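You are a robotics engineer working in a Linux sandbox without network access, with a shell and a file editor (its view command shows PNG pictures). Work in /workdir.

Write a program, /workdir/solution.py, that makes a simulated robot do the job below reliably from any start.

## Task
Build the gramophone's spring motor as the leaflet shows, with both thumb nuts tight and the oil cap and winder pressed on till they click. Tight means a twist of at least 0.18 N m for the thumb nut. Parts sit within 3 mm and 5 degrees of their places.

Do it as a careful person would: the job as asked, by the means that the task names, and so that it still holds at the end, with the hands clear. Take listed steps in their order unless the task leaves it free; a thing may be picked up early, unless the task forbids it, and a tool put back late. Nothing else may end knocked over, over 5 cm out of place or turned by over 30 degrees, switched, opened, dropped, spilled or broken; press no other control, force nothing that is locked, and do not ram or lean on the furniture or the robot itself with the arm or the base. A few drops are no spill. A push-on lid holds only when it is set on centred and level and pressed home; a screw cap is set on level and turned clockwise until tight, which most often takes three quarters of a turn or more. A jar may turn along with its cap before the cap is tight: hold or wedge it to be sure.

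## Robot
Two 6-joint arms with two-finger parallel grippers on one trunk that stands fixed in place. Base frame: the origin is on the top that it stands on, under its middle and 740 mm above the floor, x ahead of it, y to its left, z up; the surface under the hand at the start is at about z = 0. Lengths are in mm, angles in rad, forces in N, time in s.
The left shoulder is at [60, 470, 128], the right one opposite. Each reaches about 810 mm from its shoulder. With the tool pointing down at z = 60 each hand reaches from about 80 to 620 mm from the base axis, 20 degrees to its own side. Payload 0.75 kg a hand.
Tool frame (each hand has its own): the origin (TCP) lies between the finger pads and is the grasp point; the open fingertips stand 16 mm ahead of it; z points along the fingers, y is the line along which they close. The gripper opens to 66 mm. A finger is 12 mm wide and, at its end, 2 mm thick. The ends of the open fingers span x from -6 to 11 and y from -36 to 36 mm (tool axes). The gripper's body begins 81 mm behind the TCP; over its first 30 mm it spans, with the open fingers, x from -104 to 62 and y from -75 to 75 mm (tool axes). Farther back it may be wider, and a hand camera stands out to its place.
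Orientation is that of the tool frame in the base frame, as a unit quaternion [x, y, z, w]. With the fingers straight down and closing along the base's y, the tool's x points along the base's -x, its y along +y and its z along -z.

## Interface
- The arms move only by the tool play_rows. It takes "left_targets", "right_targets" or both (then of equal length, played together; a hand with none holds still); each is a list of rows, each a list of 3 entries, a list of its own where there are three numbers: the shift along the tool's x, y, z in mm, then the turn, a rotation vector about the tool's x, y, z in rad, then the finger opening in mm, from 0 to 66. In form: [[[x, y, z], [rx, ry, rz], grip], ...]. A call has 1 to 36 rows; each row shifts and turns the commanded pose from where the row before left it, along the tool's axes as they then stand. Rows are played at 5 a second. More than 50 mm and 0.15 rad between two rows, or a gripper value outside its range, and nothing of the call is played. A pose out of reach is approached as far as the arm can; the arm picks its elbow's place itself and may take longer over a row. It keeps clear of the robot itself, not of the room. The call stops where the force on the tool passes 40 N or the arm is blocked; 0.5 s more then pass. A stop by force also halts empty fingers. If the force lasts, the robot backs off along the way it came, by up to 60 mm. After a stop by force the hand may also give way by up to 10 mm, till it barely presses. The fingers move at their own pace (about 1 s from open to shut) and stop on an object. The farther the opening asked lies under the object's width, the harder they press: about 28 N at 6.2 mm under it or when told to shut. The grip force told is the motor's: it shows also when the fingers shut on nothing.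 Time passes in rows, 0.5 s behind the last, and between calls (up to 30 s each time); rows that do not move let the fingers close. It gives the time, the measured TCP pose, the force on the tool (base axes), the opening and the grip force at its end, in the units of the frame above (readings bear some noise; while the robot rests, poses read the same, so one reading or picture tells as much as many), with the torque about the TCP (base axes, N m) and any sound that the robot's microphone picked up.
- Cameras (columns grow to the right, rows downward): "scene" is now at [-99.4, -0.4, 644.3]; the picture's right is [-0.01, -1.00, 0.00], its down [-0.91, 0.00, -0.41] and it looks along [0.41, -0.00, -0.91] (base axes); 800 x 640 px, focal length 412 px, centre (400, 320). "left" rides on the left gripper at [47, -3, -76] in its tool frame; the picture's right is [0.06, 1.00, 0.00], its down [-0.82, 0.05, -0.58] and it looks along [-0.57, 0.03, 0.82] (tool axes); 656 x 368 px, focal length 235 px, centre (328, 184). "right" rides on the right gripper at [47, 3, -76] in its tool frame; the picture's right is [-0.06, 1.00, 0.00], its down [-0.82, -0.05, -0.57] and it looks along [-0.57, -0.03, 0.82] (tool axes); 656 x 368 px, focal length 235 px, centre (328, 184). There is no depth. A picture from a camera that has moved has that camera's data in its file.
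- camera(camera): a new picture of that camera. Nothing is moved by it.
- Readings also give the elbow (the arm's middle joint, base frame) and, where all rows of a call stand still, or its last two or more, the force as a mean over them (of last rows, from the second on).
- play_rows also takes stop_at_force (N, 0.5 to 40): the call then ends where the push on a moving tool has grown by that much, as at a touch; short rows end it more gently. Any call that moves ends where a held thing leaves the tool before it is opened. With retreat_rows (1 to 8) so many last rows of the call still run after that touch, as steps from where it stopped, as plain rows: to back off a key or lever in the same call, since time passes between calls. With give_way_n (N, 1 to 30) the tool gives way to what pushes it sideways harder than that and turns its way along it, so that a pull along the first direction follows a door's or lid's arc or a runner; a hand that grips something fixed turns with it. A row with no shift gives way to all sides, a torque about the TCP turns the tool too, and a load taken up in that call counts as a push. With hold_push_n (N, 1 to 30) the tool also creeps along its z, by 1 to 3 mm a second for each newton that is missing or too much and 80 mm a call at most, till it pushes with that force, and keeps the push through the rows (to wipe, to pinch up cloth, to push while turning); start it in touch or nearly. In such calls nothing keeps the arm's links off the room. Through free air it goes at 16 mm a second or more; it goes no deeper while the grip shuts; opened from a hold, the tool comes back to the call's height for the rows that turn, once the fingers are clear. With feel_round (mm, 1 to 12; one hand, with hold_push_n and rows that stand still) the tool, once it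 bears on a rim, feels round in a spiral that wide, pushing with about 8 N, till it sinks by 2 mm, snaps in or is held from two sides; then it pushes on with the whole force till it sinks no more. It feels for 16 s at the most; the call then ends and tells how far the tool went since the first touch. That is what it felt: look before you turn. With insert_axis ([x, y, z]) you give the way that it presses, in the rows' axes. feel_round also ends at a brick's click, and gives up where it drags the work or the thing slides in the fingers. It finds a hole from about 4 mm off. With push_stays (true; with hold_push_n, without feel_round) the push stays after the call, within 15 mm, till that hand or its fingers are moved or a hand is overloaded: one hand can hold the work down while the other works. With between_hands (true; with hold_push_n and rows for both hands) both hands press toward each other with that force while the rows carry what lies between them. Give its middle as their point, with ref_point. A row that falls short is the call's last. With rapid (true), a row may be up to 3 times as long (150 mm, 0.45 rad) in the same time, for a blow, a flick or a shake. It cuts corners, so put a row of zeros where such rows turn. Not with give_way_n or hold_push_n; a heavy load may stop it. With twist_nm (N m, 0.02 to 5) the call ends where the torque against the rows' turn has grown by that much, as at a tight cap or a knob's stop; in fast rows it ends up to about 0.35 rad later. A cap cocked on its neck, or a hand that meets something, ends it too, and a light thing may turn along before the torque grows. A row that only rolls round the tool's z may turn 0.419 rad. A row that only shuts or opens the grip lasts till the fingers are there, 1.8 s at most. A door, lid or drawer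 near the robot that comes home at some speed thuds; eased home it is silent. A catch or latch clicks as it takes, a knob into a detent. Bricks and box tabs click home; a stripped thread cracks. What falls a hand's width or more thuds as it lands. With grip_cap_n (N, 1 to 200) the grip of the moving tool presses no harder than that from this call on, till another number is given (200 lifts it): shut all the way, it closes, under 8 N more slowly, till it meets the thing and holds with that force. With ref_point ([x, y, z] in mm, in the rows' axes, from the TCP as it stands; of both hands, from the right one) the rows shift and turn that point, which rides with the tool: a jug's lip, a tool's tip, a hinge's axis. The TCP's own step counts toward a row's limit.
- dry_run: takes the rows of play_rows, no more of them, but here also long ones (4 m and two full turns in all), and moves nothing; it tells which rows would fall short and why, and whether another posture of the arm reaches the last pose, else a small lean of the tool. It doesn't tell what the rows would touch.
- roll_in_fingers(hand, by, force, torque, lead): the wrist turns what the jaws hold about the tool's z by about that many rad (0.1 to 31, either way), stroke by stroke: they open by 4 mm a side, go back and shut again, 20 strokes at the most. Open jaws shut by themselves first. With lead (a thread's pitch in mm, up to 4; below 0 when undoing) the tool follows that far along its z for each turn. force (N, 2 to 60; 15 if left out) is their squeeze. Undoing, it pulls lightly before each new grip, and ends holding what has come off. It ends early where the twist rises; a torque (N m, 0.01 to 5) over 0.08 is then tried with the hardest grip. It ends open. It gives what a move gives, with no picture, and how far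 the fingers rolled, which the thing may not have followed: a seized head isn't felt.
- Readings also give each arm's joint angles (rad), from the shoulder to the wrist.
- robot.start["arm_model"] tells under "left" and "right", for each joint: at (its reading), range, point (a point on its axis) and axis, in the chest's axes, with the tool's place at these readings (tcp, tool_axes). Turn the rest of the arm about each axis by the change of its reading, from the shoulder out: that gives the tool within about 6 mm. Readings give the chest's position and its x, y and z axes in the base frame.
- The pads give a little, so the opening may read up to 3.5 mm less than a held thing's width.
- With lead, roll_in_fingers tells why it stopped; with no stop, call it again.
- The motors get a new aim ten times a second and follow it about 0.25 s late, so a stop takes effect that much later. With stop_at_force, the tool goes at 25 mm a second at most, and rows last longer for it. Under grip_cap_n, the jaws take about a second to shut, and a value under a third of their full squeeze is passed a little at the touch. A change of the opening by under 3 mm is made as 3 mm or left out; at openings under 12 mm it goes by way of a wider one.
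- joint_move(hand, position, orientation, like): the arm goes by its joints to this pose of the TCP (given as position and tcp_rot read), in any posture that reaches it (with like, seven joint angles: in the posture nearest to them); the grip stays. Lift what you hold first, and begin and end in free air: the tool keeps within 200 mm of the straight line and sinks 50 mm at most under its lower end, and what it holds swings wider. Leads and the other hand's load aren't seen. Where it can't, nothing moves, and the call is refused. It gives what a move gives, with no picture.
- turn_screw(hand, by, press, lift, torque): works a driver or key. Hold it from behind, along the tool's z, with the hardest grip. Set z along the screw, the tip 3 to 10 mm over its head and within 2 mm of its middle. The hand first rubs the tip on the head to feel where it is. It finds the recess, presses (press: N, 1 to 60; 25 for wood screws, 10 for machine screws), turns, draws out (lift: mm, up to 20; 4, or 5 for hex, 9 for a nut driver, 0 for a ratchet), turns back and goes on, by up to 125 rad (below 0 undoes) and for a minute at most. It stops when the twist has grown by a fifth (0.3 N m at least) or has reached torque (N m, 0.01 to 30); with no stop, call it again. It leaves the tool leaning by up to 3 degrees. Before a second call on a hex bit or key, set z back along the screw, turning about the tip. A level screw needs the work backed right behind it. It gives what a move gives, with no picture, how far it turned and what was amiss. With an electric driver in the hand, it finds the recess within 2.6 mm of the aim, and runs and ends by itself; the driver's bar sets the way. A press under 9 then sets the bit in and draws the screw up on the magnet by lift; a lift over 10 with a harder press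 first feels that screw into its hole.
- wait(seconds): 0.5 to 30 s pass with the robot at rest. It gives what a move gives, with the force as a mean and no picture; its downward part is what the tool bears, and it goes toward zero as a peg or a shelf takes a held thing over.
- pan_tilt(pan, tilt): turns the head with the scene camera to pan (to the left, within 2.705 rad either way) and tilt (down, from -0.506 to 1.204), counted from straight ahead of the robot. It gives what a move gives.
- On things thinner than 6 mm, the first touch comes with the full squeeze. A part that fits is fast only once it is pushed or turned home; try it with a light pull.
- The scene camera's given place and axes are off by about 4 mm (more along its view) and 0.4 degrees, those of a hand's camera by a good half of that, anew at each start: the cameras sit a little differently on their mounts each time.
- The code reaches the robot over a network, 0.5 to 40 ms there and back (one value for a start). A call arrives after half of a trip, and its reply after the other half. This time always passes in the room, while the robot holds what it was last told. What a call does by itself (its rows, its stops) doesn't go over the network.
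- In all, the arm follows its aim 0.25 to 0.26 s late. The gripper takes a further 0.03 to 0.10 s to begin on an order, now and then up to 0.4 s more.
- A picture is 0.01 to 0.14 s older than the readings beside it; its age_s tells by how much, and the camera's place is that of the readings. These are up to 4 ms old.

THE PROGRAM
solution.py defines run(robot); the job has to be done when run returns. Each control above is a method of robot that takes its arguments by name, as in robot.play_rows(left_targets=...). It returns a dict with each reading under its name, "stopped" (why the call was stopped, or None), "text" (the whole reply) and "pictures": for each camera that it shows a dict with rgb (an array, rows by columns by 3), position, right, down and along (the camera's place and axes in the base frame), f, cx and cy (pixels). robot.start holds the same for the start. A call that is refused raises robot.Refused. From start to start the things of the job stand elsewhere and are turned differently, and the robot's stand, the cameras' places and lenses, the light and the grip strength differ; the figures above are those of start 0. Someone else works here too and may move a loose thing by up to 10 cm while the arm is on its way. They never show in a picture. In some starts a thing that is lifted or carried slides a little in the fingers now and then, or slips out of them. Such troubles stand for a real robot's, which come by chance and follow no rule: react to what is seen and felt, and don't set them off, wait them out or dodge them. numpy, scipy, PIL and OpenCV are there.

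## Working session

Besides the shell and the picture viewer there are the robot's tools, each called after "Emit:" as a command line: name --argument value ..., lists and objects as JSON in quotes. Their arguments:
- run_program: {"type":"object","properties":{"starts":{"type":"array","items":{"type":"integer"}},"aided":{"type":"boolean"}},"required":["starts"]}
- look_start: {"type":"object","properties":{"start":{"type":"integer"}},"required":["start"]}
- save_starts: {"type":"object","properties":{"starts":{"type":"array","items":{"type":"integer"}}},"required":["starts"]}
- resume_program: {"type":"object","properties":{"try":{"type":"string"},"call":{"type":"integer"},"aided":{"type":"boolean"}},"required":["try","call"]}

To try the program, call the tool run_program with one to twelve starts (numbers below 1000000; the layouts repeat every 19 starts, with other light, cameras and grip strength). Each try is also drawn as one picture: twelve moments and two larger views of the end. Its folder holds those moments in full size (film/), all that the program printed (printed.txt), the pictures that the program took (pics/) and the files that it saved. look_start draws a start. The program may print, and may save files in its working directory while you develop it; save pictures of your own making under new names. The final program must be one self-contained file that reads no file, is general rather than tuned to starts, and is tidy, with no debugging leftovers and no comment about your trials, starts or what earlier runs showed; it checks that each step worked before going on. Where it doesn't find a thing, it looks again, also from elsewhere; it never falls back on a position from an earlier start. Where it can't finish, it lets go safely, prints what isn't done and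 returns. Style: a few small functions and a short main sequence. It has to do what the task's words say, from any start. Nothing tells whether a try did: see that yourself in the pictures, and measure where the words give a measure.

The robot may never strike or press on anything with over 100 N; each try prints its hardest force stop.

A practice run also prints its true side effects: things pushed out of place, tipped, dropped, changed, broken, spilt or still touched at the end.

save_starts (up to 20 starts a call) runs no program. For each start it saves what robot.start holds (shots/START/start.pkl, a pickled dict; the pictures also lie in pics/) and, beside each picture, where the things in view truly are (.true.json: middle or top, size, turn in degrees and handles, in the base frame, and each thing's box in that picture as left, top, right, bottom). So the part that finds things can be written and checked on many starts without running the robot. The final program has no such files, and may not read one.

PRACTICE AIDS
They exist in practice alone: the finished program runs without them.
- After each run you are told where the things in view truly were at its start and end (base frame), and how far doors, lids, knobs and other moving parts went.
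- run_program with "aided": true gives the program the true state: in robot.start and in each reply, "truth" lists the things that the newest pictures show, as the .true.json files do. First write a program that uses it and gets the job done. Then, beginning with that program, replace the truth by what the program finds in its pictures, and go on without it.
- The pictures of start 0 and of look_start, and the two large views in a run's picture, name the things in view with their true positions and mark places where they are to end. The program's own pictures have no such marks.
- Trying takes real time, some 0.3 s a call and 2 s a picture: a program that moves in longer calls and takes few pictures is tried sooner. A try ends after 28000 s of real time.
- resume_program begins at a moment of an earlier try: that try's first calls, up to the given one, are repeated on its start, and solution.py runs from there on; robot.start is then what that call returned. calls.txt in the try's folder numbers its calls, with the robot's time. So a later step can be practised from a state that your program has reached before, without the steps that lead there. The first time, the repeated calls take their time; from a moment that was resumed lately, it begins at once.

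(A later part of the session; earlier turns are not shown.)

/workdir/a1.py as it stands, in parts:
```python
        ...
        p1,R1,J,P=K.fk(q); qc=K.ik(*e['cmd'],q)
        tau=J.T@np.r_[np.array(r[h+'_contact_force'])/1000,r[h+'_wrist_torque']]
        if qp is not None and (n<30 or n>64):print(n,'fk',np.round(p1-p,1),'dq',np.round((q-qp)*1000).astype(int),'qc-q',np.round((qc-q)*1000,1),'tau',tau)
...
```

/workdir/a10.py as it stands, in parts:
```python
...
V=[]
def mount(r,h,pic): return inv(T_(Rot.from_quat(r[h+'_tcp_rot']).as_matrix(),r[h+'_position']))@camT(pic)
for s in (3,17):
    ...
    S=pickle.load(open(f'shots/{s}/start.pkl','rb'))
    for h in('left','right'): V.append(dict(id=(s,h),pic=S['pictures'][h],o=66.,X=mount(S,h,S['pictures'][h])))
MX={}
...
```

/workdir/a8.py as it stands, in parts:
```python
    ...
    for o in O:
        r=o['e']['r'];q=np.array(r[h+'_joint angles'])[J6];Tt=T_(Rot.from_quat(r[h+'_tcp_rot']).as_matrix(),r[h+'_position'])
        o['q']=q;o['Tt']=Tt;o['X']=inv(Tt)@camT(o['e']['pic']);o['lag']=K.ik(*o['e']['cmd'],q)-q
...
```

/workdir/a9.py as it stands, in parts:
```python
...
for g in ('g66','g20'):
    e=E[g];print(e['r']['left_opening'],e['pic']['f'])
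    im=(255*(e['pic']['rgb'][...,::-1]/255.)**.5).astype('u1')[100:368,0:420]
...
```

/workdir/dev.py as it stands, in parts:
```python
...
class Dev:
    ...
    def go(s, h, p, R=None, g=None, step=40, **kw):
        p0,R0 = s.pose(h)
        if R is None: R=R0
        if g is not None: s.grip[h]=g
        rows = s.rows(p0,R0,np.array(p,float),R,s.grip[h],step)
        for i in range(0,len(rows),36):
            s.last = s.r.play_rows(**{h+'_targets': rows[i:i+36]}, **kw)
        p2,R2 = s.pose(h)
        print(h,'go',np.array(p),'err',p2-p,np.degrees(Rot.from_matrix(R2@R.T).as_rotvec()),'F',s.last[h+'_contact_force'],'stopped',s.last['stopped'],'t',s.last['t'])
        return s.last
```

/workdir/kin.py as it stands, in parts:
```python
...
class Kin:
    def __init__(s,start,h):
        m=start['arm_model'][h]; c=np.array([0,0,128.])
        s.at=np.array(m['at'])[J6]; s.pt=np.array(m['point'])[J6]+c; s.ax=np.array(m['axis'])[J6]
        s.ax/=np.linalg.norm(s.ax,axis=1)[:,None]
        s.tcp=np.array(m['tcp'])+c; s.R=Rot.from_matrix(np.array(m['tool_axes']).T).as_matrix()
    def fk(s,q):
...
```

```bash
cd /workdir
cat > core.py <<'EOF'
import cv2
import numpy as np
from scipy.optimize import least_squares
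from scipy.spatial.transform import Rotation

inv = np.linalg.inv
norm = np.linalg.norm
X, Y, Z = np.eye(3)


# ---------------------------------------------------------------- geometry

def pose(position=(0, 0, 0), turn=(0, 0, 0)):
    """A 4x4 pose from a position and a rotation vector."""
    T = np.eye(4)
    T[:3, :3] = cv2.Rodrigues(np.array(turn, float))[0]
    T[:3, 3] = position
    return T


def turn_of(T):
    return Rotation.from_matrix(T[:3, :3]).as_rotvec()


def twist(x):
    return pose(x[:3], x[3:])


def twist_of(T):
    return np.r_[T[:3, 3], turn_of(T)]


def gap(a, b):
    """Shift and turn, in world axes, that lead from pose a to pose b."""
    return np.r_[b[:3, 3] - a[:3, 3], turn_of(b @ inv(a))]


def moved(T, shift=(0, 0, 0), turn=(0, 0, 0)):
    """T shifted, and turned about its own origin, in world axes."""
    out = pose(turn=turn) @ T
    out[:3, 3] = T[:3, 3] + shift
    return out


def between(a, b, step, turn_step=0.13):
    """Evenly spaced poses on the straight way from a to b, b included."""
    d = gap(a, b)
    n = int(np.ceil(max(norm(d[:3]) / step, norm(d[3:]) / turn_step, 1)))
    return [moved(a, d[:3] * i / n, d[3:] * i / n) for i in range(1, n + 1)]


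def apply(T, points):
    return np.asarray(points) @ T[:3, :3].T + T[:3, 3]


def unit(v):
    return v / (norm(v, axis=-1, keepdims=True) + 1e-12)


def heading(v):
    return np.arctan2(v[1], v[0])


def wrap(angle):
    return (angle + np.pi) % (2 * np.pi) - np.pi


def hand_down(position, yaw):
    """Tool pose with the fingers down and the camera looking along yaw."""
    return pose(position, Z * yaw) @ pose(turn=Y * np.pi)


# ---------------------------------------------------------------- outlines
# An outline is an array with a row for each edge point: position, tangent and polarity
# (+1 or -1: which side is the brighter; 0: either).

def line(a, b, polarity, spacing=2.0, span=(0.06, 0.94)):
    a, b = np.array(a, float), np.array(b, float)
    t = np.linspace(*span, max(3, int(norm(b - a) / spacing)))[:, None]
    return np.c_[a + (b - a) * t, np.tile([*unit(b - a), polarity], (len(t), 1))]


def circle(centre, radius, polarity):
    a = np.linspace(0, 2 * np.pi, int(np.clip(radius * 4, 20, 64)), endpoint=False)
    c, s = np.cos(a), np.sin(a)
    return np.c_[centre + radius * np.c_[c, s, 0 * a], -s, c, 0 * a, polarity + 0 * a]


def corners(x0, x1, y0, y1, z):
    return np.array([[x0, y0, z], [x1, y0, z], [x1, y1, z], [x0, y1, z]], float)


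def sides(polygon):
    return zip(polygon, np.roll(polygon, -1, 0))


PLATE_TOP = 18.0
LABEL = corners(-51, -33, -50, 50, PLATE_TOP + 0.4)
FINGER = np.array([[18.95, 24.96, -36.55], [8.93, 0.25, 15.75], [-0.98, -0.07, 14.92], [-31.33, 8.44, -67.47]])


def bed_outline(eye, rounding=3.0):
    """The dark plate's silhouette, with its rounded edges, and the bright label on it."""
    edges = [line(a, b, -1) for a, b in sides(LABEL)]
    for a, b in sides(corners(rounding - 55, 55 - rounding, rounding - 115, 115 - rounding, PLATE_TOP - rounding)):
        outward = unit((a + b) * [1, 1, 0])
        wall = Z * (10 - 2 * rounding) * ((eye - a) @ outward > rounding)
        tangent = unit(np.cross(b - a, eye - a + wall))
        shift = rounding * tangent * np.sign(tangent @ outward) - wall
        edges.append(line(a + shift, b + shift, 1, 3.0, (0.03, 0.97)))
    return np.vstack(edges)


def finger_points(opening):
    return [(FINGER + Y * opening / 2) * [1, side, 1] for side in (1, -1)]


def finger_outline(opening):
    spans = (0.3, 0.93), (0.25, 0.8), (0.05, 0.85)
    return np.vstack([line(f[i], f[i + 1], side, 2.0, spans[i])
                      for side, f in zip((1, -1), finger_points(opening)) for i in range(3)])


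# ---------------------------------------------------------------- pictures

class View:
    """A picture, the pose of its camera, and which of its pixels are free to be used."""

    def __init__(self, picture, camera):
        self.rgb, self.f, self.camera = picture["rgb"], picture["f"], camera
        self.centre = np.array([picture["cx"], picture["cy"]]) - 0.5
        self.smooth = cv2.GaussianBlur(self.rgb.astype(np.float32), (0, 0), 0.7)
        self.free = np.zeros(self.rgb.shape[:2], np.uint8)
        self.free[1:-1, 1:-1] = 1

    def pixels(self, points):
        p = apply(inv(self.camera), points)
        return p[..., :2] / np.maximum(p[..., 2:], 5) * self.f + self.centre

    def hide(self, polygon, margin=2):
        polygon = np.int32(np.clip(polygon, -3000, 3000).round())
        cv2.fillPoly(self.free, [polygon], 0)
        cv2.polylines(self.free, [polygon], True, 0, 2 * margin)

    def sample(self, image, at):
        at = at.astype(np.float32)
        return cv2.remap(image, at[..., 0], at[..., 1], cv2.INTER_LINEAR)

    def traced(self, T, outline):
        """Pixels and pixel normals of an outline at pose T."""
        at = self.pixels(apply(T, outline[:, :3]))
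        along = unit(self.pixels(apply(T, outline[:, :3] + 0.1 * outline[:, 3:6])) - at)
        return at, along[:, ::-1] * [-1, 1]

    def contrast(self, at, normals, polarity):
        """Strength of the edge across each normal; nan where the picture isn't free."""
        step = self.sample(self.smooth, at + normals) - self.sample(self.smooth, at - normals)
        strength = np.where(polarity == 0, norm(step, axis=-1) / 1.5, polarity * step[..., :2].mean(-1))
        free = self.sample(self.free.astype(np.float32), at) > 0.99
        return np.where(free, strength, np.nan)

    def edges(self, T, outline, reach):
        """The best edge within reach of each outline point: pixels, normals and weights."""
        at, normals = self.traced(T, outline)
        s = np.arange(-reach - 2, reach + 2.1, 0.5)
        strength = self.contrast(at[:, None] + normals[:, None] * s[:, None], normals[:, None], outline[:, 6:])
        padded = np.nan_to_num(strength)
        peak = (padded >= np.roll(padded, 1, 1)) & (padded >= np.roll(padded, -1, 1))
        rating = peak * np.sqrt(np.maximum(padded, 0)) * np.exp(-0.5 * (s / reach) ** 2)
        best = rating[:, 4:-4].argmax(1) + 4
        rows = np.arange(len(at))
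        near = strength[rows[:, None], best[:, None] + np.arange(-2, 3)]
        usable = np.isfinite(near).all(1) & (rating[rows, best] > 0)
        near = np.nan_to_num(near)
        hump = np.maximum(near - 0.6 * near[:, 2:3], 0)
        offset = s[best] + hump @ np.arange(-1, 1.1, 0.5) / (hump.sum(1) + 1e-9)
        weight = usable * np.clip((near[:, 2] - 4) / 16, 0, 1)
        return at + normals * offset[:, None], normals, weight, np.isfinite(strength[:, len(s) // 2])


def slide(view, T, outline, reach):
    """T, shifted across the line of sight to where the outline best meets the picture's edges."""
    points = outline(apply(inv(T), view.camera[:3, 3]))
    at, normals = view.traced(T, points)
    s = np.linspace(-reach, reach, 2 * int(reach / 1.5) + 1)
    shifts = np.stack(np.meshgrid(s, s), -1).reshape(-1, 2)
    strength = view.contrast(at[:, None] + shifts, normals[:, None], points[:, 6:])
    best = shifts[np.clip(np.nan_to_num(strength, nan=8), 0, 30).sum(0).argmax()]
    depth = np.median(apply(inv(view.camera) @ T, points[:, :3])[:, 2])
    return moved(T, view.camera[:3, :2] @ best * depth / view.f)


def fit(view, prior, outline, spread, reaches=(6, 4, 3, 2, 2), start=None):
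    """Fits an outline to the picture. Gives its pose, the information gained and the share of it found."""
    stiffness = np.diag(1 / np.array(spread, float) ** 2)
    T = prior if start is None else start
    for reach in reaches:
        points = outline(apply(inv(T), view.camera[:3, 3]))
        targets, normals, weight, visible = view.edges(T, points, reach)
        for softness in (0.6, 0.4, 0.25, 0.25):
            local = inv(view.camera) @ T
            p = apply(local, points[:, :3])
            p[:, 2] = np.maximum(p[:, 2], 5)
            miss = ((p[:, :2] / p[:, 2:] * view.f + view.centre - targets) * normals).sum(1)
            g = np.c_[normals, -(normals * p[:, :2]).sum(1) / p[:, 2]] * view.f / p[:, 2:] @ local[:3, :3]
            J = np.c_[g, np.cross(points[:, :3], g)]
            w = weight / (1 + (miss / (reach * softness * 1.5)) ** 2) ** 2 / (0.5 * reach) ** 2
            information = J.T @ (J * w[:, None])
            pull = J.T @ (w * miss) + stiffness @ twist_of(inv(prior) @ T)
            T = T @ twist(-np.linalg.solve(information + stiffness, pull))
    found = (weight * (abs(miss) < 1)).sum() / max(visible.sum(), 0.2 * len(points))
    return T, information, found


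# ---------------------------------------------------------------- the arms

JOINTS = [0, 1, 3, 4, 5, 6]
FRICTION = np.array([2.5, 14, 8, 3.5, 3.5, 2.5]) / 1000    # how far each joint trails its aim


def reading_pose(reply, side):
    return pose(reply[side + "_position"], Rotation.from_quat(reply[side + "_tcp_rot"]).as_rotvec())


def camera_pose(picture):
    T = pose(picture["position"])
    T[:3, :3] = Rotation.from_matrix(np.c_[picture["right"], picture["down"], picture["along"]]).as_matrix()
    return T


class Arm:
    """One arm with its hand camera. Poses are true ones: the joints' zero errors are taken out."""

    def __init__(self, robot, side):
        self.robot, self.side = robot, side
        model, chest = robot.start["arm_model"][side], np.array(robot.start["chest position"])
        self.home = np.array(model["at"])[JOINTS]
        self.points = np.array(model["point"])[JOINTS] + chest
        self.axes = unit(np.array(model["axis"])[JOINTS])
        self.limits = np.array(model["range"])[JOINTS]
        self.tool = pose(model["tcp"] + chest, Rotation.from_matrix(np.transpose(model["tool_axes"])).as_rotvec())
        self.shoulder = self.points[1]
        self.mount = inv(reading_pose(robot.start, side)) @ camera_pose(robot.start["pictures"][side])
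        self.zero, self.sag = np.zeros(6), np.zeros(6)
        self.read(robot.start)
        self.aim, self.grip = self.q.copy(), self.opening

    def chain(self, q):
        """Tool pose and Jacobian at true joint angles q."""
        T, axes, points = np.eye(4), [], []
        for axis, point, angle in zip(self.axes, self.points, q - self.home):
            axes.append(T[:3, :3] @ axis)
            points.append(apply(T, point))
            T = T @ pose(point, axis * angle) @ pose(-point)
        T = T @ self.tool
        return T, np.vstack([np.cross(axes, T[:3, 3] - points).T, np.transpose(axes)])

    def solve(self, goal, q):
        """True joint angles for a pose, near q; None if it is out of reach."""
        for _ in range(40):
            T, J = self.chain(q)
            miss = gap(T, goal)
            if norm(miss * [1, 1, 1, 200, 200, 200]) < 0.01:
                return q
            change = np.linalg.lstsq(J, miss, rcond=None)[0]
            q = q + change / max(1, abs(change).max() / 0.3)
        return None

    def read(self, reply):
        q = np.array(reply[self.side + "_joint angles"])[JOINTS]
        T, J = self.chain(q)
        miss = reply[self.side + "_position"] - T[:3, 3]
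        self.q = q + J[:3].T @ np.linalg.solve(J[:3] @ J[:3].T + 200 ** 2 * np.eye(3), miss)
        self.opening = reply[self.side + "_opening"]
        self.force = np.array(reply[self.side + "_contact_force"])
        self.reply = reply

    @property
    def pose(self):
        return self.chain(self.q + self.zero)[0]

    def play(self, aims, **options):
        """Plays joint aims (as the motors count them) as rows."""
        poses = [self.chain(q)[0] for q in [self.aim] + aims]
        rows = []
        for a, b in zip(poses, poses[1:]):
            steps = [a] + between(a, b, 48, 0.145)
            for step in (inv(s) @ t for s, t in zip(steps, steps[1:])):
                rows.append([step[:3, 3].tolist(), turn_of(step).tolist(), float(self.grip)])
        before = self.q
        for i in range(0, len(rows), 36):
            self.read(self.robot.play_rows(**{self.side + "_targets": rows[i:i + 36]}, **options))
        self.aim = aims[-1]
        return self.q - before

    def move(self, *goals, step=30):
        """Goes along straight lines through the goals, aiming ahead of the joints' friction."""
        path, T = [self.q + self.zero], self.pose
        for goal in goals:
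            for waypoint in between(T, goal, step):
                path.append(self.solve(waypoint, path[-1]))
            T = goal
        leads = [FRICTION * np.clip((b - a) / 0.002, -1, 1) for a, b in zip(path, path[1:])]
        self.play([q - self.zero + lead + self.sag for q, lead in zip(path[1:], leads)])
        running = abs(path[-1] - path[-2]) > 0.004
        self.sag += 0.7 * running * (path[-1] - self.zero - self.q)

    def settle(self, goal, lateral=0.4, vertical=1.0, tries=12):
        """Closes in on a pose; small sideways misses are left to the light joints."""
        extra = np.zeros(6)
        for n in range(tries):
            T, J = self.chain(self.q + self.zero)
            miss = gap(T, goal)
            coarse = abs(miss[2]) > vertical or norm(miss[3:]) > 0.012
            if not coarse and norm(miss[:2]) < lateral:
                break
            if coarse:
                wanted = np.linalg.solve(J, miss)
            else:
                weights = np.array([1, 1, 0, 40, 40, 60])
                wanted = np.zeros(6)
                wanted[[0, 3, 4, 5]] = np.linalg.lstsq(J[:, [0, 3, 4, 5]] * weights[:, None], miss * weights, rcond=None)[0]
            active = abs(wanted) > 0.0004 + 0.1 * FRICTION
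            extra = np.where(extra * wanted > 0, extra, 0)
            aim = self.q + wanted + self.sag + 0.8 * FRICTION * np.sign(wanted) + extra
            went = self.play([np.where(active, aim, self.aim)])
            extra += active * (abs(went) < 0.5 * abs(wanted)) * np.sign(wanted) * (0.0005 + 0.2 * FRICTION)
        return gap(self.pose, goal), n

    def set_grip(self, opening, **options):
        self.grip = float(np.clip(opening, 0, 66))
        self.play([self.aim], **options)

    def look(self):
        picture = self.robot.camera(camera=self.side)["pictures"][self.side]
        return self.view(picture)

    def view(self, picture):
        tool = self.pose
        view = View(picture, tool @ self.mount)
        for a, b, c, d in (view.pixels(apply(tool, f)) for f in finger_points(self.opening)):
            knuckle = a + (b - a) * 0.25
            edge = knuckle + (knuckle - view.centre) * [9, 0]
            view.hide(np.array([d, c, b, knuckle, edge, [edge[0], d[1] + 99]]))
        return view

    def find_fingers(self):
        """Corrects the camera's place on the hand by the fingers that it sees."""
        view = View(self.robot.camera(camera=self.side)["pictures"][self.side], self.mount)
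        T, _, found = fit(view, np.eye(4), lambda eye: finger_outline(self.opening),
                          [3, 3, 3, 0.003, 0.003, 0.003], (14, 10, 6, 4, 2, 2))
        if found > 0.5:
            self.mount = inv(T) @ self.mount
        return found
EOF
cat > calib.py <<'EOF'
from core import *
def sight_bed(arm, bed, reach):
    view = arm.look()
    spread=[30, 30, 15, 0.08, 0.08, 0.1]
    best=None
    for yaw in (0,-.06,.06):
        start = slide(view, moved(bed,turn=Z*yaw), bed_outline, reach)
        out = fit(view, bed, bed_outline, spread, (12,8,6,4,3,2,2), start)
        if best is None or out[2]>best[2]: best=out
        if best[2]>.85: break
    T, information, found=best
    noise = np.diag([.3,.3,.3,.0015,.0015,.0015])**2
    weight = np.linalg.cholesky(inv(inv(information+1e-6*np.eye(6))+noise)).T
    return dict(arm=arm, q=arm.q, seen=inv(view.camera)@T, weight=weight, found=found, mount=arm.mount, rgb=view.rgb)
def calibrate(arms, sights, bed0):
    def unpack(x): return moved(bed0,[x[0],x[1],0],Z*x[2]), dict(zip(arms,x[3:].reshape(2,-1)))
    spread=np.r_[6,6,.02,np.tile([.04]*6+[.5,.5,.7,.003,.003,.003],2)]
    def misses(x):
        bed,e=unpack(x*spread)
        return np.concatenate([s['weight']@twist_of(inv(s['arm'].chain(s['q']+e[s['arm']][:6])[0]@s['mount']@twist(e[s['arm']][6:])@s['seen'])@bed) for s in sights]+[x])
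    S=least_squares(misses,np.zeros(len(spread)),loss='soft_l1',f_scale=2)
    bed,e=unpack(S.x*spread)
    for a in arms: a.zero=e[a][:6]
    return bed,e,S
EOF
cat > solution.py <<'EOF'
import sys,pickle,time; sys.path.insert(0,'/workdir')
from calib import *
np.set_printoptions(precision=2, suppress=True, linewidth=200)
def run(robot):
    arms=[Arm(robot,s) for s in('left','right')]
    for a in arms:
        s=np.sign(a.shoulder[1]); a.move(hand_down([330,s*400,200],0)); print('fingers',a.find_fingers())
    T={t['name']:t for t in robot.camera(camera='scene')['truth']}
    bed0=pose([200,-100 if abs(robot.start['left_position'][1])<1 else 0,0]);bed=bed0;sights=[];stats=[]
    for a in arms:
        s=np.sign(a.shoulder[1])
        P=[(0,70,190,0,0),(20,40,150,-40,0),(0,20,150,-90,0),(0,110,140,-90,0),(40,120,200,-130,0),(-30,100,170,-50,-20),(30,70,160,10,20),(0,40,200,-80,15),
           (-130,170,120,-50,0),(-150,280,100,-60,0),(-20,280,90,-90,0),(130,280,110,-110,0),(150,130,120,-140,0),(110,60,130,-150,0),(-30,180,90,-80,0),(-90,110,110,-40,0)]
        for i,(x,y,z,yaw,pit) in enumerate(P):
            G=hand_down(apply(bed0,[x,s*y,z]),np.radians(s*yaw))@pose(turn=Y*np.radians(pit))
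            H=a.pose.copy();H[2,3]=max(H[2,3],170);H2=G.copy();H2[2,3]=max(z,170)
            a.move(H,H2,G); m0=gap(a.pose,G); m,n=a.settle(G)
            o=sight_bed(a,bed,45 if i==0 else 20)
            print(a.side,i,'move',m0[:3],np.degrees(m0[3:]),'settle',n,m[:3],'found %.2f'%o['found'],'err',gap(bed,a.pose@a.mount@o['seen'])[:3],np.degrees(gap(bed,a.pose@a.mount@o['seen'])[3:]))
            if o['found']>.6:
                sights.append(o)
                if i<8: bed,e,S=calibrate(arms,sights,bed0)
        print(np.degrees(a.zero),e[a][6:9],bed[:3,3],a.sag*1000)
        H=a.pose.copy();H[2,3]=180;a.move(H,hand_down([330,s*400,200],0))
    for o in sights: o['arm']=o['arm'].side
    pickle.dump(dict(sights=sights,start=robot.start),open('log.pkl','wb'))
EOF
```

```text
(no output)
```

Emit:
run_program --starts '[0,1,2,4,6,10]'

```text
start 0: the program crashed; ended at 5 s after 5 calls; force stops 0; side effects: none; picture: runs/007_start0/film.png
truly, at the start (base frame, mm): fibre wheel middle [18.0, 273.0, 19.0], turned 120.0 degrees; spring barrel middle [96.0, 95.0, 13.0], turned -15.0 degrees; brass wheel middle [282.0, 345.0, 20.0], turned -173.0 degrees; ratchet middle [161.0, 238.0, 8.0], turned -18.0 degrees; governor middle [363.0, 176.0, 20.0], turned 136.0 degrees; motor bridge middle [266.0, -257.0, 27.0], turned -87.0 degrees; pillar middle [89.0, -235.0, 21.0], turned -4.0 degrees; rubber cushion middle [197.0, -339.0, 5.0], turned -19.0 degrees; pillar middle [131.0, -220.0, 21.0], turned -170.0 degrees; rubber cushion middle [388.0, -223.0, 5.0], turned -20.0 degrees; turntable hub middle [311.0, 86.0, 9.0], turned -33.0 degrees; thumb nut middle [136.0, -349.0, 7.0], turned -10.0 degrees; thumb nut middle [391.0, -21.0,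 7.0], turned 88.0 degrees; oil cap middle [131.0, -309.0, 9.0], turned -166.0 degrees; winder middle [138.0, -161.0, 9.0], turned -103.0 degrees; wheel board middle [280.0, 245.0, 13.0], turned -90.0 degrees
truly, at the end (base frame, mm): fibre wheel middle [18.0, 273.0, 19.0], turned 120.0 degrees; spring barrel middle [96.0, 95.0, 13.0], turned -15.0 degrees; brass wheel middle [282.0, 345.0, 20.0], turned -173.0 degrees; ratchet middle [161.0, 238.0, 8.0], turned -18.0 degrees; governor middle [363.0, 176.0, 20.0], turned 136.0 degrees; motor bridge middle [266.0, -257.0, 27.0], turned -87.0 degrees; pillar middle [89.0, -235.0, 21.0], turned -4.0 degrees; rubber cushion middle [197.0, -339.0, 5.0], turned -19.0 degrees; pillar middle [131.0, -220.0, 21.0], turned -170.0 degrees; rubber cushion middle [388.0, -223.0, 5.0], turned -20.0 degrees; turntable hub middle [311.0, 86.0, 9.0], turned -33.0 degrees; thumb nut middle [136.0, -349.0, 7.0], turned -10.0 degrees; thumb nut middle [391.0, -21.0, 7.0], turned 88.0 degrees; oil cap middle [131.0, -309.0, 9.0], turned -166.0 degrees; winder middle [138.0, -161.0, 9.0], turned -103.0 degrees; bridge rest middle [266.0, -257.0, 11.0], turned -87.0 degrees
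fingers 0.9622869119535085
fingers 0.987921405656665
Traceback (most recent call last):
  File "solution.py", line 8, in run
    T={t['name']:t for t in robot.camera(camera='scene')['truth']}
                            ~~~~~~~~~~~~~~~~~~~~~~~~~~~~^^^^^^^^^
KeyError: 'truth'

start 1: the program crashed; ended at 0 s after 1 calls; force stops 0; side effects: none; picture: runs/007_start1/film.png
truly, at the start (base frame, mm): fibre wheel middle [207.0, 266.0, 19.0], turned 59.0 degrees; spring barrel middle [100.0, 314.0, 13.0], turned -39.0 degrees; brass wheel middle [39.0, 133.0, 20.0], turned -128.0 degrees; ratchet middle [109.0, 132.0, 8.0], turned -93.0 degrees; governor middle [290.0, 275.0, 20.0], turned -69.0 degrees; motor bridge middle [286.0, -266.0, 27.0], turned -90.0 degrees; pillar middle [127.0, -191.0, 21.0], turned -102.0 degrees; rubber cushion middle [187.0, -285.0, 5.0], turned 7.0 degrees; pillar middle [111.0, 43.0, 21.0], turned -89.0 degrees; rubber cushion middle [349.0, -171.0, 5.0], turned 4.0 degrees; turntable hub middle [204.0, 147.0, 9.0], turned 96.0 degrees; thumb nut middle [130.0, -279.0, 7.0], turned -105.0 degrees; thumb nut middle [305.0, -114.0, 7.0], turned -9.0 degrees; oil cap middle [74.0, -272.0, 9.0], turned -8.0 degrees; winder middle [213.0, -183.0, 9.0], turned 73.0 degrees; leaflet middle [498.0, -87.0, 133.0], turned -92.0 degrees
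truly, at the end (base frame, mm): fibre wheel middle [207.0, 266.0, 19.0], turned 59.0 degrees; spring barrel middle [100.0, 314.0, 13.0], turned -39.0 degrees; brass wheel middle [39.0, 133.0, 20.0], turned -128.0 degrees; ratchet middle [109.0, 132.0, 8.0], turned -93.0 degrees; governor middle [290.0, 275.0, 20.0], turned -69.0 degrees; motor bridge middle [286.0, -266.0, 27.0], turned -90.0 degrees; pillar middle [127.0, -191.0, 21.0], turned -102.0 degrees; rubber cushion middle [187.0, -285.0, 5.0], turned 7.0 degrees; pillar middle [111.0, 43.0, 21.0], turned -89.0 degrees; rubber cushion middle [349.0, -171.0, 5.0], turned 4.0 degrees; turntable hub middle [204.0, 147.0, 9.0], turned 96.0 degrees; thumb nut middle [130.0, -279.0, 7.0], turned -105.0 degrees; thumb nut middle [305.0, -114.0, 7.0], turned -9.0 degrees; oil cap middle [74.0, -272.0, 9.0], turned -8.0 degrees; winder middle [213.0, -183.0, 9.0], turned 73.0 degrees; leaflet middle [498.0, -87.0, 133.0], turned -92.0 degrees
Traceback (most recent call last):
  File "solution.py", line 7, in run
    s=np.sign(a.shoulder[1]); a.move(hand_down([330,s*400,200],0)); print('fingers',a.find_fingers())
                              ~~~~~~^^^^^^^^^^^^^^^^^^^^^^^^^^^^^^
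  File "/workdir/core.py", line 304, in move
    self.play([q - self.zero + lead + self.sag for q, lead in zip(path[1:], leads)])
    ~~~~~~~~~^^^^^^^^^^^^^^^^^^^^^^^^^^^^^^^^^^^^^^^^^^^^^^^^^^^^^^^^^^^^^^^^^^^^^^^
  File "/workdir/core.py", line 292, in play
    self.read(self.robot.play_rows(**{self.side + "_targets": rows[i:i + 36]}, **options))
              ~~~~~~~~~~~~~~~~~~~~^^^^^^^^^^^^^^^^^^^^^^^^^^^^^^^^^^^^^^^^^^^^^^^^^^^^^^^
Refused: 66.1 is not a number from 0 to 66

start 2: the program crashed; ended at 5 s after 5 calls; force stops 0; side effects: none; picture: runs/007_start2/film.png
truly, at the start (base frame, mm): fibre wheel middle [84.0, 312.0, 19.0], turned 46.0 degrees; spring barrel middle [196.0, 275.0, 13.0], turned -99.0 degrees; brass wheel middle [277.0, 318.0, 32.0], turned -138.0 degrees; ratchet middle [455.0, 390.0, 8.0], turned 3.0 degrees; governor middle [354.0, 220.0, 20.0], turned -93.0 degrees; motor bridge middle [298.0, -146.0, 27.0], turned -89.0 degrees; pillar middle [-4.0, -249.0, 21.0], turned 155.0 degrees; rubber cushion middle [176.0, -300.0, 5.0], turned -150.0 degrees; pillar middle [109.0, -151.0, 21.0], turned -140.0 degrees; rubber cushion middle [380.0, -153.0, 5.0], turned 127.0 degrees; turntable hub middle [326.0, 87.0, 9.0], turned 43.0 degrees; thumb nut middle [68.0, -196.0, 7.0], turned -67.0 degrees; thumb nut middle [131.0, -237.0, 7.0], turned -16.0 degrees; oil cap middle [108.0, 100.0, 9.0], turned 64.0 degrees; winder middle [36.0, 159.0, 9.0], turned -53.0 degrees; bridge rest middle [298.0, -146.0, 11.0], turned -89.0 degrees
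truly, at the end (base frame, mm): fibre wheel middle [84.0, 312.0, 19.0], turned 46.0 degrees; spring barrel middle [196.0, 275.0, 13.0], turned -99.0 degrees; brass wheel middle [277.0, 318.0, 32.0], turned -138.0 degrees; ratchet middle [455.0, 390.0, 8.0], turned 3.0 degrees; governor middle [354.0, 220.0, 20.0], turned -93.0 degrees; motor bridge middle [298.0, -146.0, 27.0], turned -89.0 degrees; pillar middle [-4.0, -249.0, 21.0], turned 155.0 degrees; rubber cushion middle [176.0, -300.0, 5.0], turned -150.0 degrees; pillar middle [109.0, -151.0, 21.0], turned -140.0 degrees; rubber cushion middle [380.0, -153.0, 5.0], turned 127.0 degrees; turntable hub middle [326.0, 87.0, 9.0], turned 43.0 degrees; thumb nut middle [68.0, -196.0, 7.0], turned -67.0 degrees; thumb nut middle [131.0, -237.0, 7.0], turned -16.0 degrees; oil cap middle [108.0, 100.0, 9.0], turned 64.0 degrees; winder middle [36.0, 159.0, 9.0], turned -53.0 degrees; wheel board middle [280.0, 345.0, 13.0], turned -90.0 degrees
fingers 0.9480807910624304
fingers 0.9933333333333333
Traceback (most recent call last):
  File "solution.py", line 8, in run
    T={t['name']:t for t in robot.camera(camera='scene')['truth']}
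                            ~~~~~~~~~~~~~~~~~~~~~~~~~~~~^^^^^^^^^
KeyError: 'truth'

start 4: the program crashed; ended at 5 s after 5 calls; force stops 0; side effects: none; picture: runs/007_start4/film.png
truly, at the start (base frame, mm): fibre wheel middle [57.0, 289.0, 19.0], turned 77.0 degrees; spring barrel middle [150.0, 250.0, 13.0], turned -134.0 degrees; brass wheel middle [290.0, 173.0, 32.0], turned 109.0 degrees; ratchet middle [100.0, -31.0, 8.0], turned 42.0 degrees; governor middle [51.0, 219.0, 20.0], turned -154.0 degrees; motor bridge middle [195.0, -251.0, 27.0], turned -99.0 degrees; pillar middle [398.0, -46.0, 21.0], turned -158.0 degrees; rubber cushion middle [390.0, 60.0, 5.0], turned 130.0 degrees; pillar middle [99.0, -172.0, 21.0], turned 179.0 degrees; rubber cushion middle [18.0, -191.0, 5.0], turned 11.0 degrees; turntable hub middle [328.0, -53.0, 9.0], turned -63.0 degrees; thumb nut middle [104.0, -234.0, 7.0], turned -142.0 degrees; thumb nut middle [80.0, -114.0, 7.0], turned -27.0 degrees; oil cap middle [341.0, 36.0, 9.0], turned -46.0 degrees; winder middle [34.0, -281.0, 9.0], turned -142.0 degrees; leaflet middle [533.0, 39.0, 133.0], turned -91.0 degrees
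truly, at the end (base frame, mm): fibre wheel middle [57.0, 289.0, 19.0], turned 77.0 degrees; spring barrel middle [150.0, 250.0, 13.0], turned -134.0 degrees; brass wheel middle [290.0, 173.0, 32.0], turned 109.0 degrees; ratchet middle [100.0, -31.0, 8.0], turned 42.0 degrees; governor middle [51.0, 219.0, 20.0], turned -154.0 degrees; motor bridge middle [195.0, -251.0, 27.0], turned -99.0 degrees; pillar middle [398.0, -46.0, 21.0], turned -158.0 degrees; rubber cushion middle [390.0, 60.0, 5.0], turned 130.0 degrees; pillar middle [99.0, -172.0, 21.0], turned 179.0 degrees; rubber cushion middle [18.0, -191.0, 5.0], turned 11.0 degrees; turntable hub middle [328.0, -53.0, 9.0], turned -63.0 degrees; thumb nut middle [104.0, -234.0, 7.0], turned -142.0 degrees; thumb nut middle [80.0, -114.0, 7.0], turned -27.0 degrees; oil cap middle [341.0, 36.0, 9.0], turned -46.0 degrees; winder middle [34.0, -281.0, 9.0], turned -142.0 degrees; wheel board middle [283.0, 239.0, 13.0], turned -73.0 degrees
fingers 0.9626241582908378
fingers 0.9996832803804048
Traceback (most recent call last):
  File "solution.py", line 8, in run
    T={t['name']:t for t in robot.camera(camera='scene')['truth']}
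                            ~~~~~~~~~~~~~~~~~~~~~~~~~~~~^^^^^^^^^
KeyError: 'truth'

start 6: the program crashed; ended at 5 s after 5 calls; force stops 0; side effects: none; picture: runs/007_start6/film.png
truly, at the start (base frame, mm): fibre wheel middle [55.0, 123.0, 19.0], turned -164.0 degrees; spring barrel middle [79.0, 316.0, 13.0], turned 143.0 degrees; brass wheel middle [359.0, 337.0, 20.0], turned -47.0 degrees; ratchet middle [53.0, -71.0, 8.0], turned -15.0 degrees; governor middle [42.0, 216.0, 20.0], turned 125.0 degrees; motor bridge middle [283.0, -232.0, 27.0], turned -90.0 degrees; pillar middle [315.0, 29.0, 21.0], turned 84.0 degrees; rubber cushion middle [95.0, -344.0, 5.0], turned 56.0 degrees; pillar middle [107.0, -252.0, 21.0], turned 109.0 degrees; rubber cushion middle [392.0, 140.0, 5.0], turned 66.0 degrees; turntable hub middle [162.0, 339.0, 9.0], turned 34.0 degrees; thumb nut middle [408.0, -224.0, 7.0], turned -110.0 degrees; thumb nut middle [198.0, -240.0, 7.0], turned 56.0 degrees; oil cap middle [125.0, -173.0, 9.0], turned 25.0 degrees; winder middle [297.0, 138.0, 9.0], turned -70.0 degrees; bridge rest middle [283.0, -232.0, 11.0], turned -90.0 degrees
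truly, at the end (base frame, mm): fibre wheel middle [55.0, 123.0, 19.0], turned -164.0 degrees; spring barrel middle [79.0, 316.0, 13.0], turned 143.0 degrees; brass wheel middle [359.0, 337.0, 20.0], turned -47.0 degrees; ratchet middle [53.0, -71.0, 8.0], turned -15.0 degrees; governor middle [42.0, 216.0, 20.0], turned 125.0 degrees; motor bridge middle [283.0, -232.0, 27.0], turned -90.0 degrees; pillar middle [315.0, 29.0, 21.0], turned 84.0 degrees; rubber cushion middle [95.0, -344.0, 5.0], turned 56.0 degrees; pillar middle [107.0, -252.0, 21.0], turned 109.0 degrees; rubber cushion middle [392.0, 140.0, 5.0], turned 66.0 degrees; turntable hub middle [162.0, 339.0, 9.0], turned 34.0 degrees; thumb nut middle [408.0, -224.0, 7.0], turned -110.0 degrees; thumb nut middle [198.0, -240.0, 7.0], turned 56.0 degrees; oil cap middle [125.0, -173.0, 9.0], turned 25.0 degrees; winder middle [297.0, 138.0, 9.0], turned -70.0 degrees; wheel board middle [296.0, 313.0, 13.0], turned -79.0 degrees
fingers 0.9868421052631579
fingers 0.9665496373663143
Traceback (most recent call last):
  File "solution.py", line 8, in run
    T={t['name']:t for t in robot.camera(camera='scene')['truth']}
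                            ~~~~~~~~~~~~~~~~~~~~~~~~~~~~^^^^^^^^^
KeyError: 'truth'

start 10: the program crashed; ended at 5 s after 5 calls; force stops 0; side effects: none; picture: runs/007_start10/film.png
truly, at the start (base frame, mm): fibre wheel middle [182.0, 199.0, 19.0], turned 37.0 degrees; spring barrel middle [373.0, 362.0, 13.0], turned -1.0 degrees; brass wheel middle [330.0, 127.0, 20.0], turned -19.0 degrees; ratchet middle [111.0, -78.0, 8.0], turned -34.0 degrees; governor middle [206.0, 268.0, 20.0], turned -176.0 degrees; motor bridge middle [256.0, -269.0, 27.0], turned -94.0 degrees; pillar middle [373.0, -18.0, 21.0], turned -102.0 degrees; rubber cushion middle [324.0, -224.0, 5.0], turned 152.0 degrees; pillar middle [117.0, -274.0, 21.0], turned -149.0 degrees; rubber cushion middle [287.0, -14.0, 5.0], turned 38.0 degrees; turntable hub middle [63.0, 203.0, 9.0], turned -42.0 degrees; thumb nut middle [92.0, -331.0, 7.0], turned 70.0 degrees; thumb nut middle [332.0, 60.0, 7.0], turned 31.0 degrees; oil cap middle [176.0, 357.0, 9.0], turned -87.0 degrees; winder middle [368.0, -94.0, 9.0], turned 80.0 degrees; leaflet middle [519.0, -52.0, 133.0], turned -85.0 degrees
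truly, at the end (base frame, mm): fibre wheel middle [182.0, 199.0, 19.0], turned 37.0 degrees; spring barrel middle [373.0, 362.0, 13.0], turned -1.0 degrees; brass wheel middle [330.0, 127.0, 20.0], turned -19.0 degrees; ratchet middle [111.0, -78.0, 8.0], turned -34.0 degrees; governor middle [206.0, 268.0, 20.0], turned -176.0 degrees; motor bridge middle [256.0, -269.0, 27.0], turned -94.0 degrees; pillar middle [373.0, -18.0, 21.0], turned -102.0 degrees; rubber cushion middle [324.0, -224.0, 5.0], turned 152.0 degrees; pillar middle [117.0, -274.0, 21.0], turned -149.0 degrees; rubber cushion middle [287.0, -14.0, 5.0], turned 38.0 degrees; turntable hub middle [63.0, 203.0, 9.0], turned -42.0 degrees; thumb nut middle [92.0, -331.0, 7.0], turned 70.0 degrees; thumb nut middle [332.0, 60.0, 7.0], turned 31.0 degrees; oil cap middle [176.0, 357.0, 9.0], turned -87.0 degrees; winder middle [368.0, -94.0, 9.0], turned 80.0 degrees; bridge rest middle [256.0, -269.0, 11.0], turned -94.0 degrees
fingers 1.0
fingers 1.0
Traceback (most recent call last):
  File "solution.py", line 8, in run
    T={t['name']:t for t in robot.camera(camera='scene')['truth']}
                            ~~~~~~~~~~~~~~~~~~~~~~~~~~~~^^^^^^^^^
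KeyError: 'truth'
```

```bash
cd /workdir; sed -i "/\['truth'\]/d" solution.py; sed -i 's/self.aim, self.grip = self.q.copy(), self.opening/self.aim, self.grip = self.q.copy(), 66.0/' core.py
```

```text
(no output)
```

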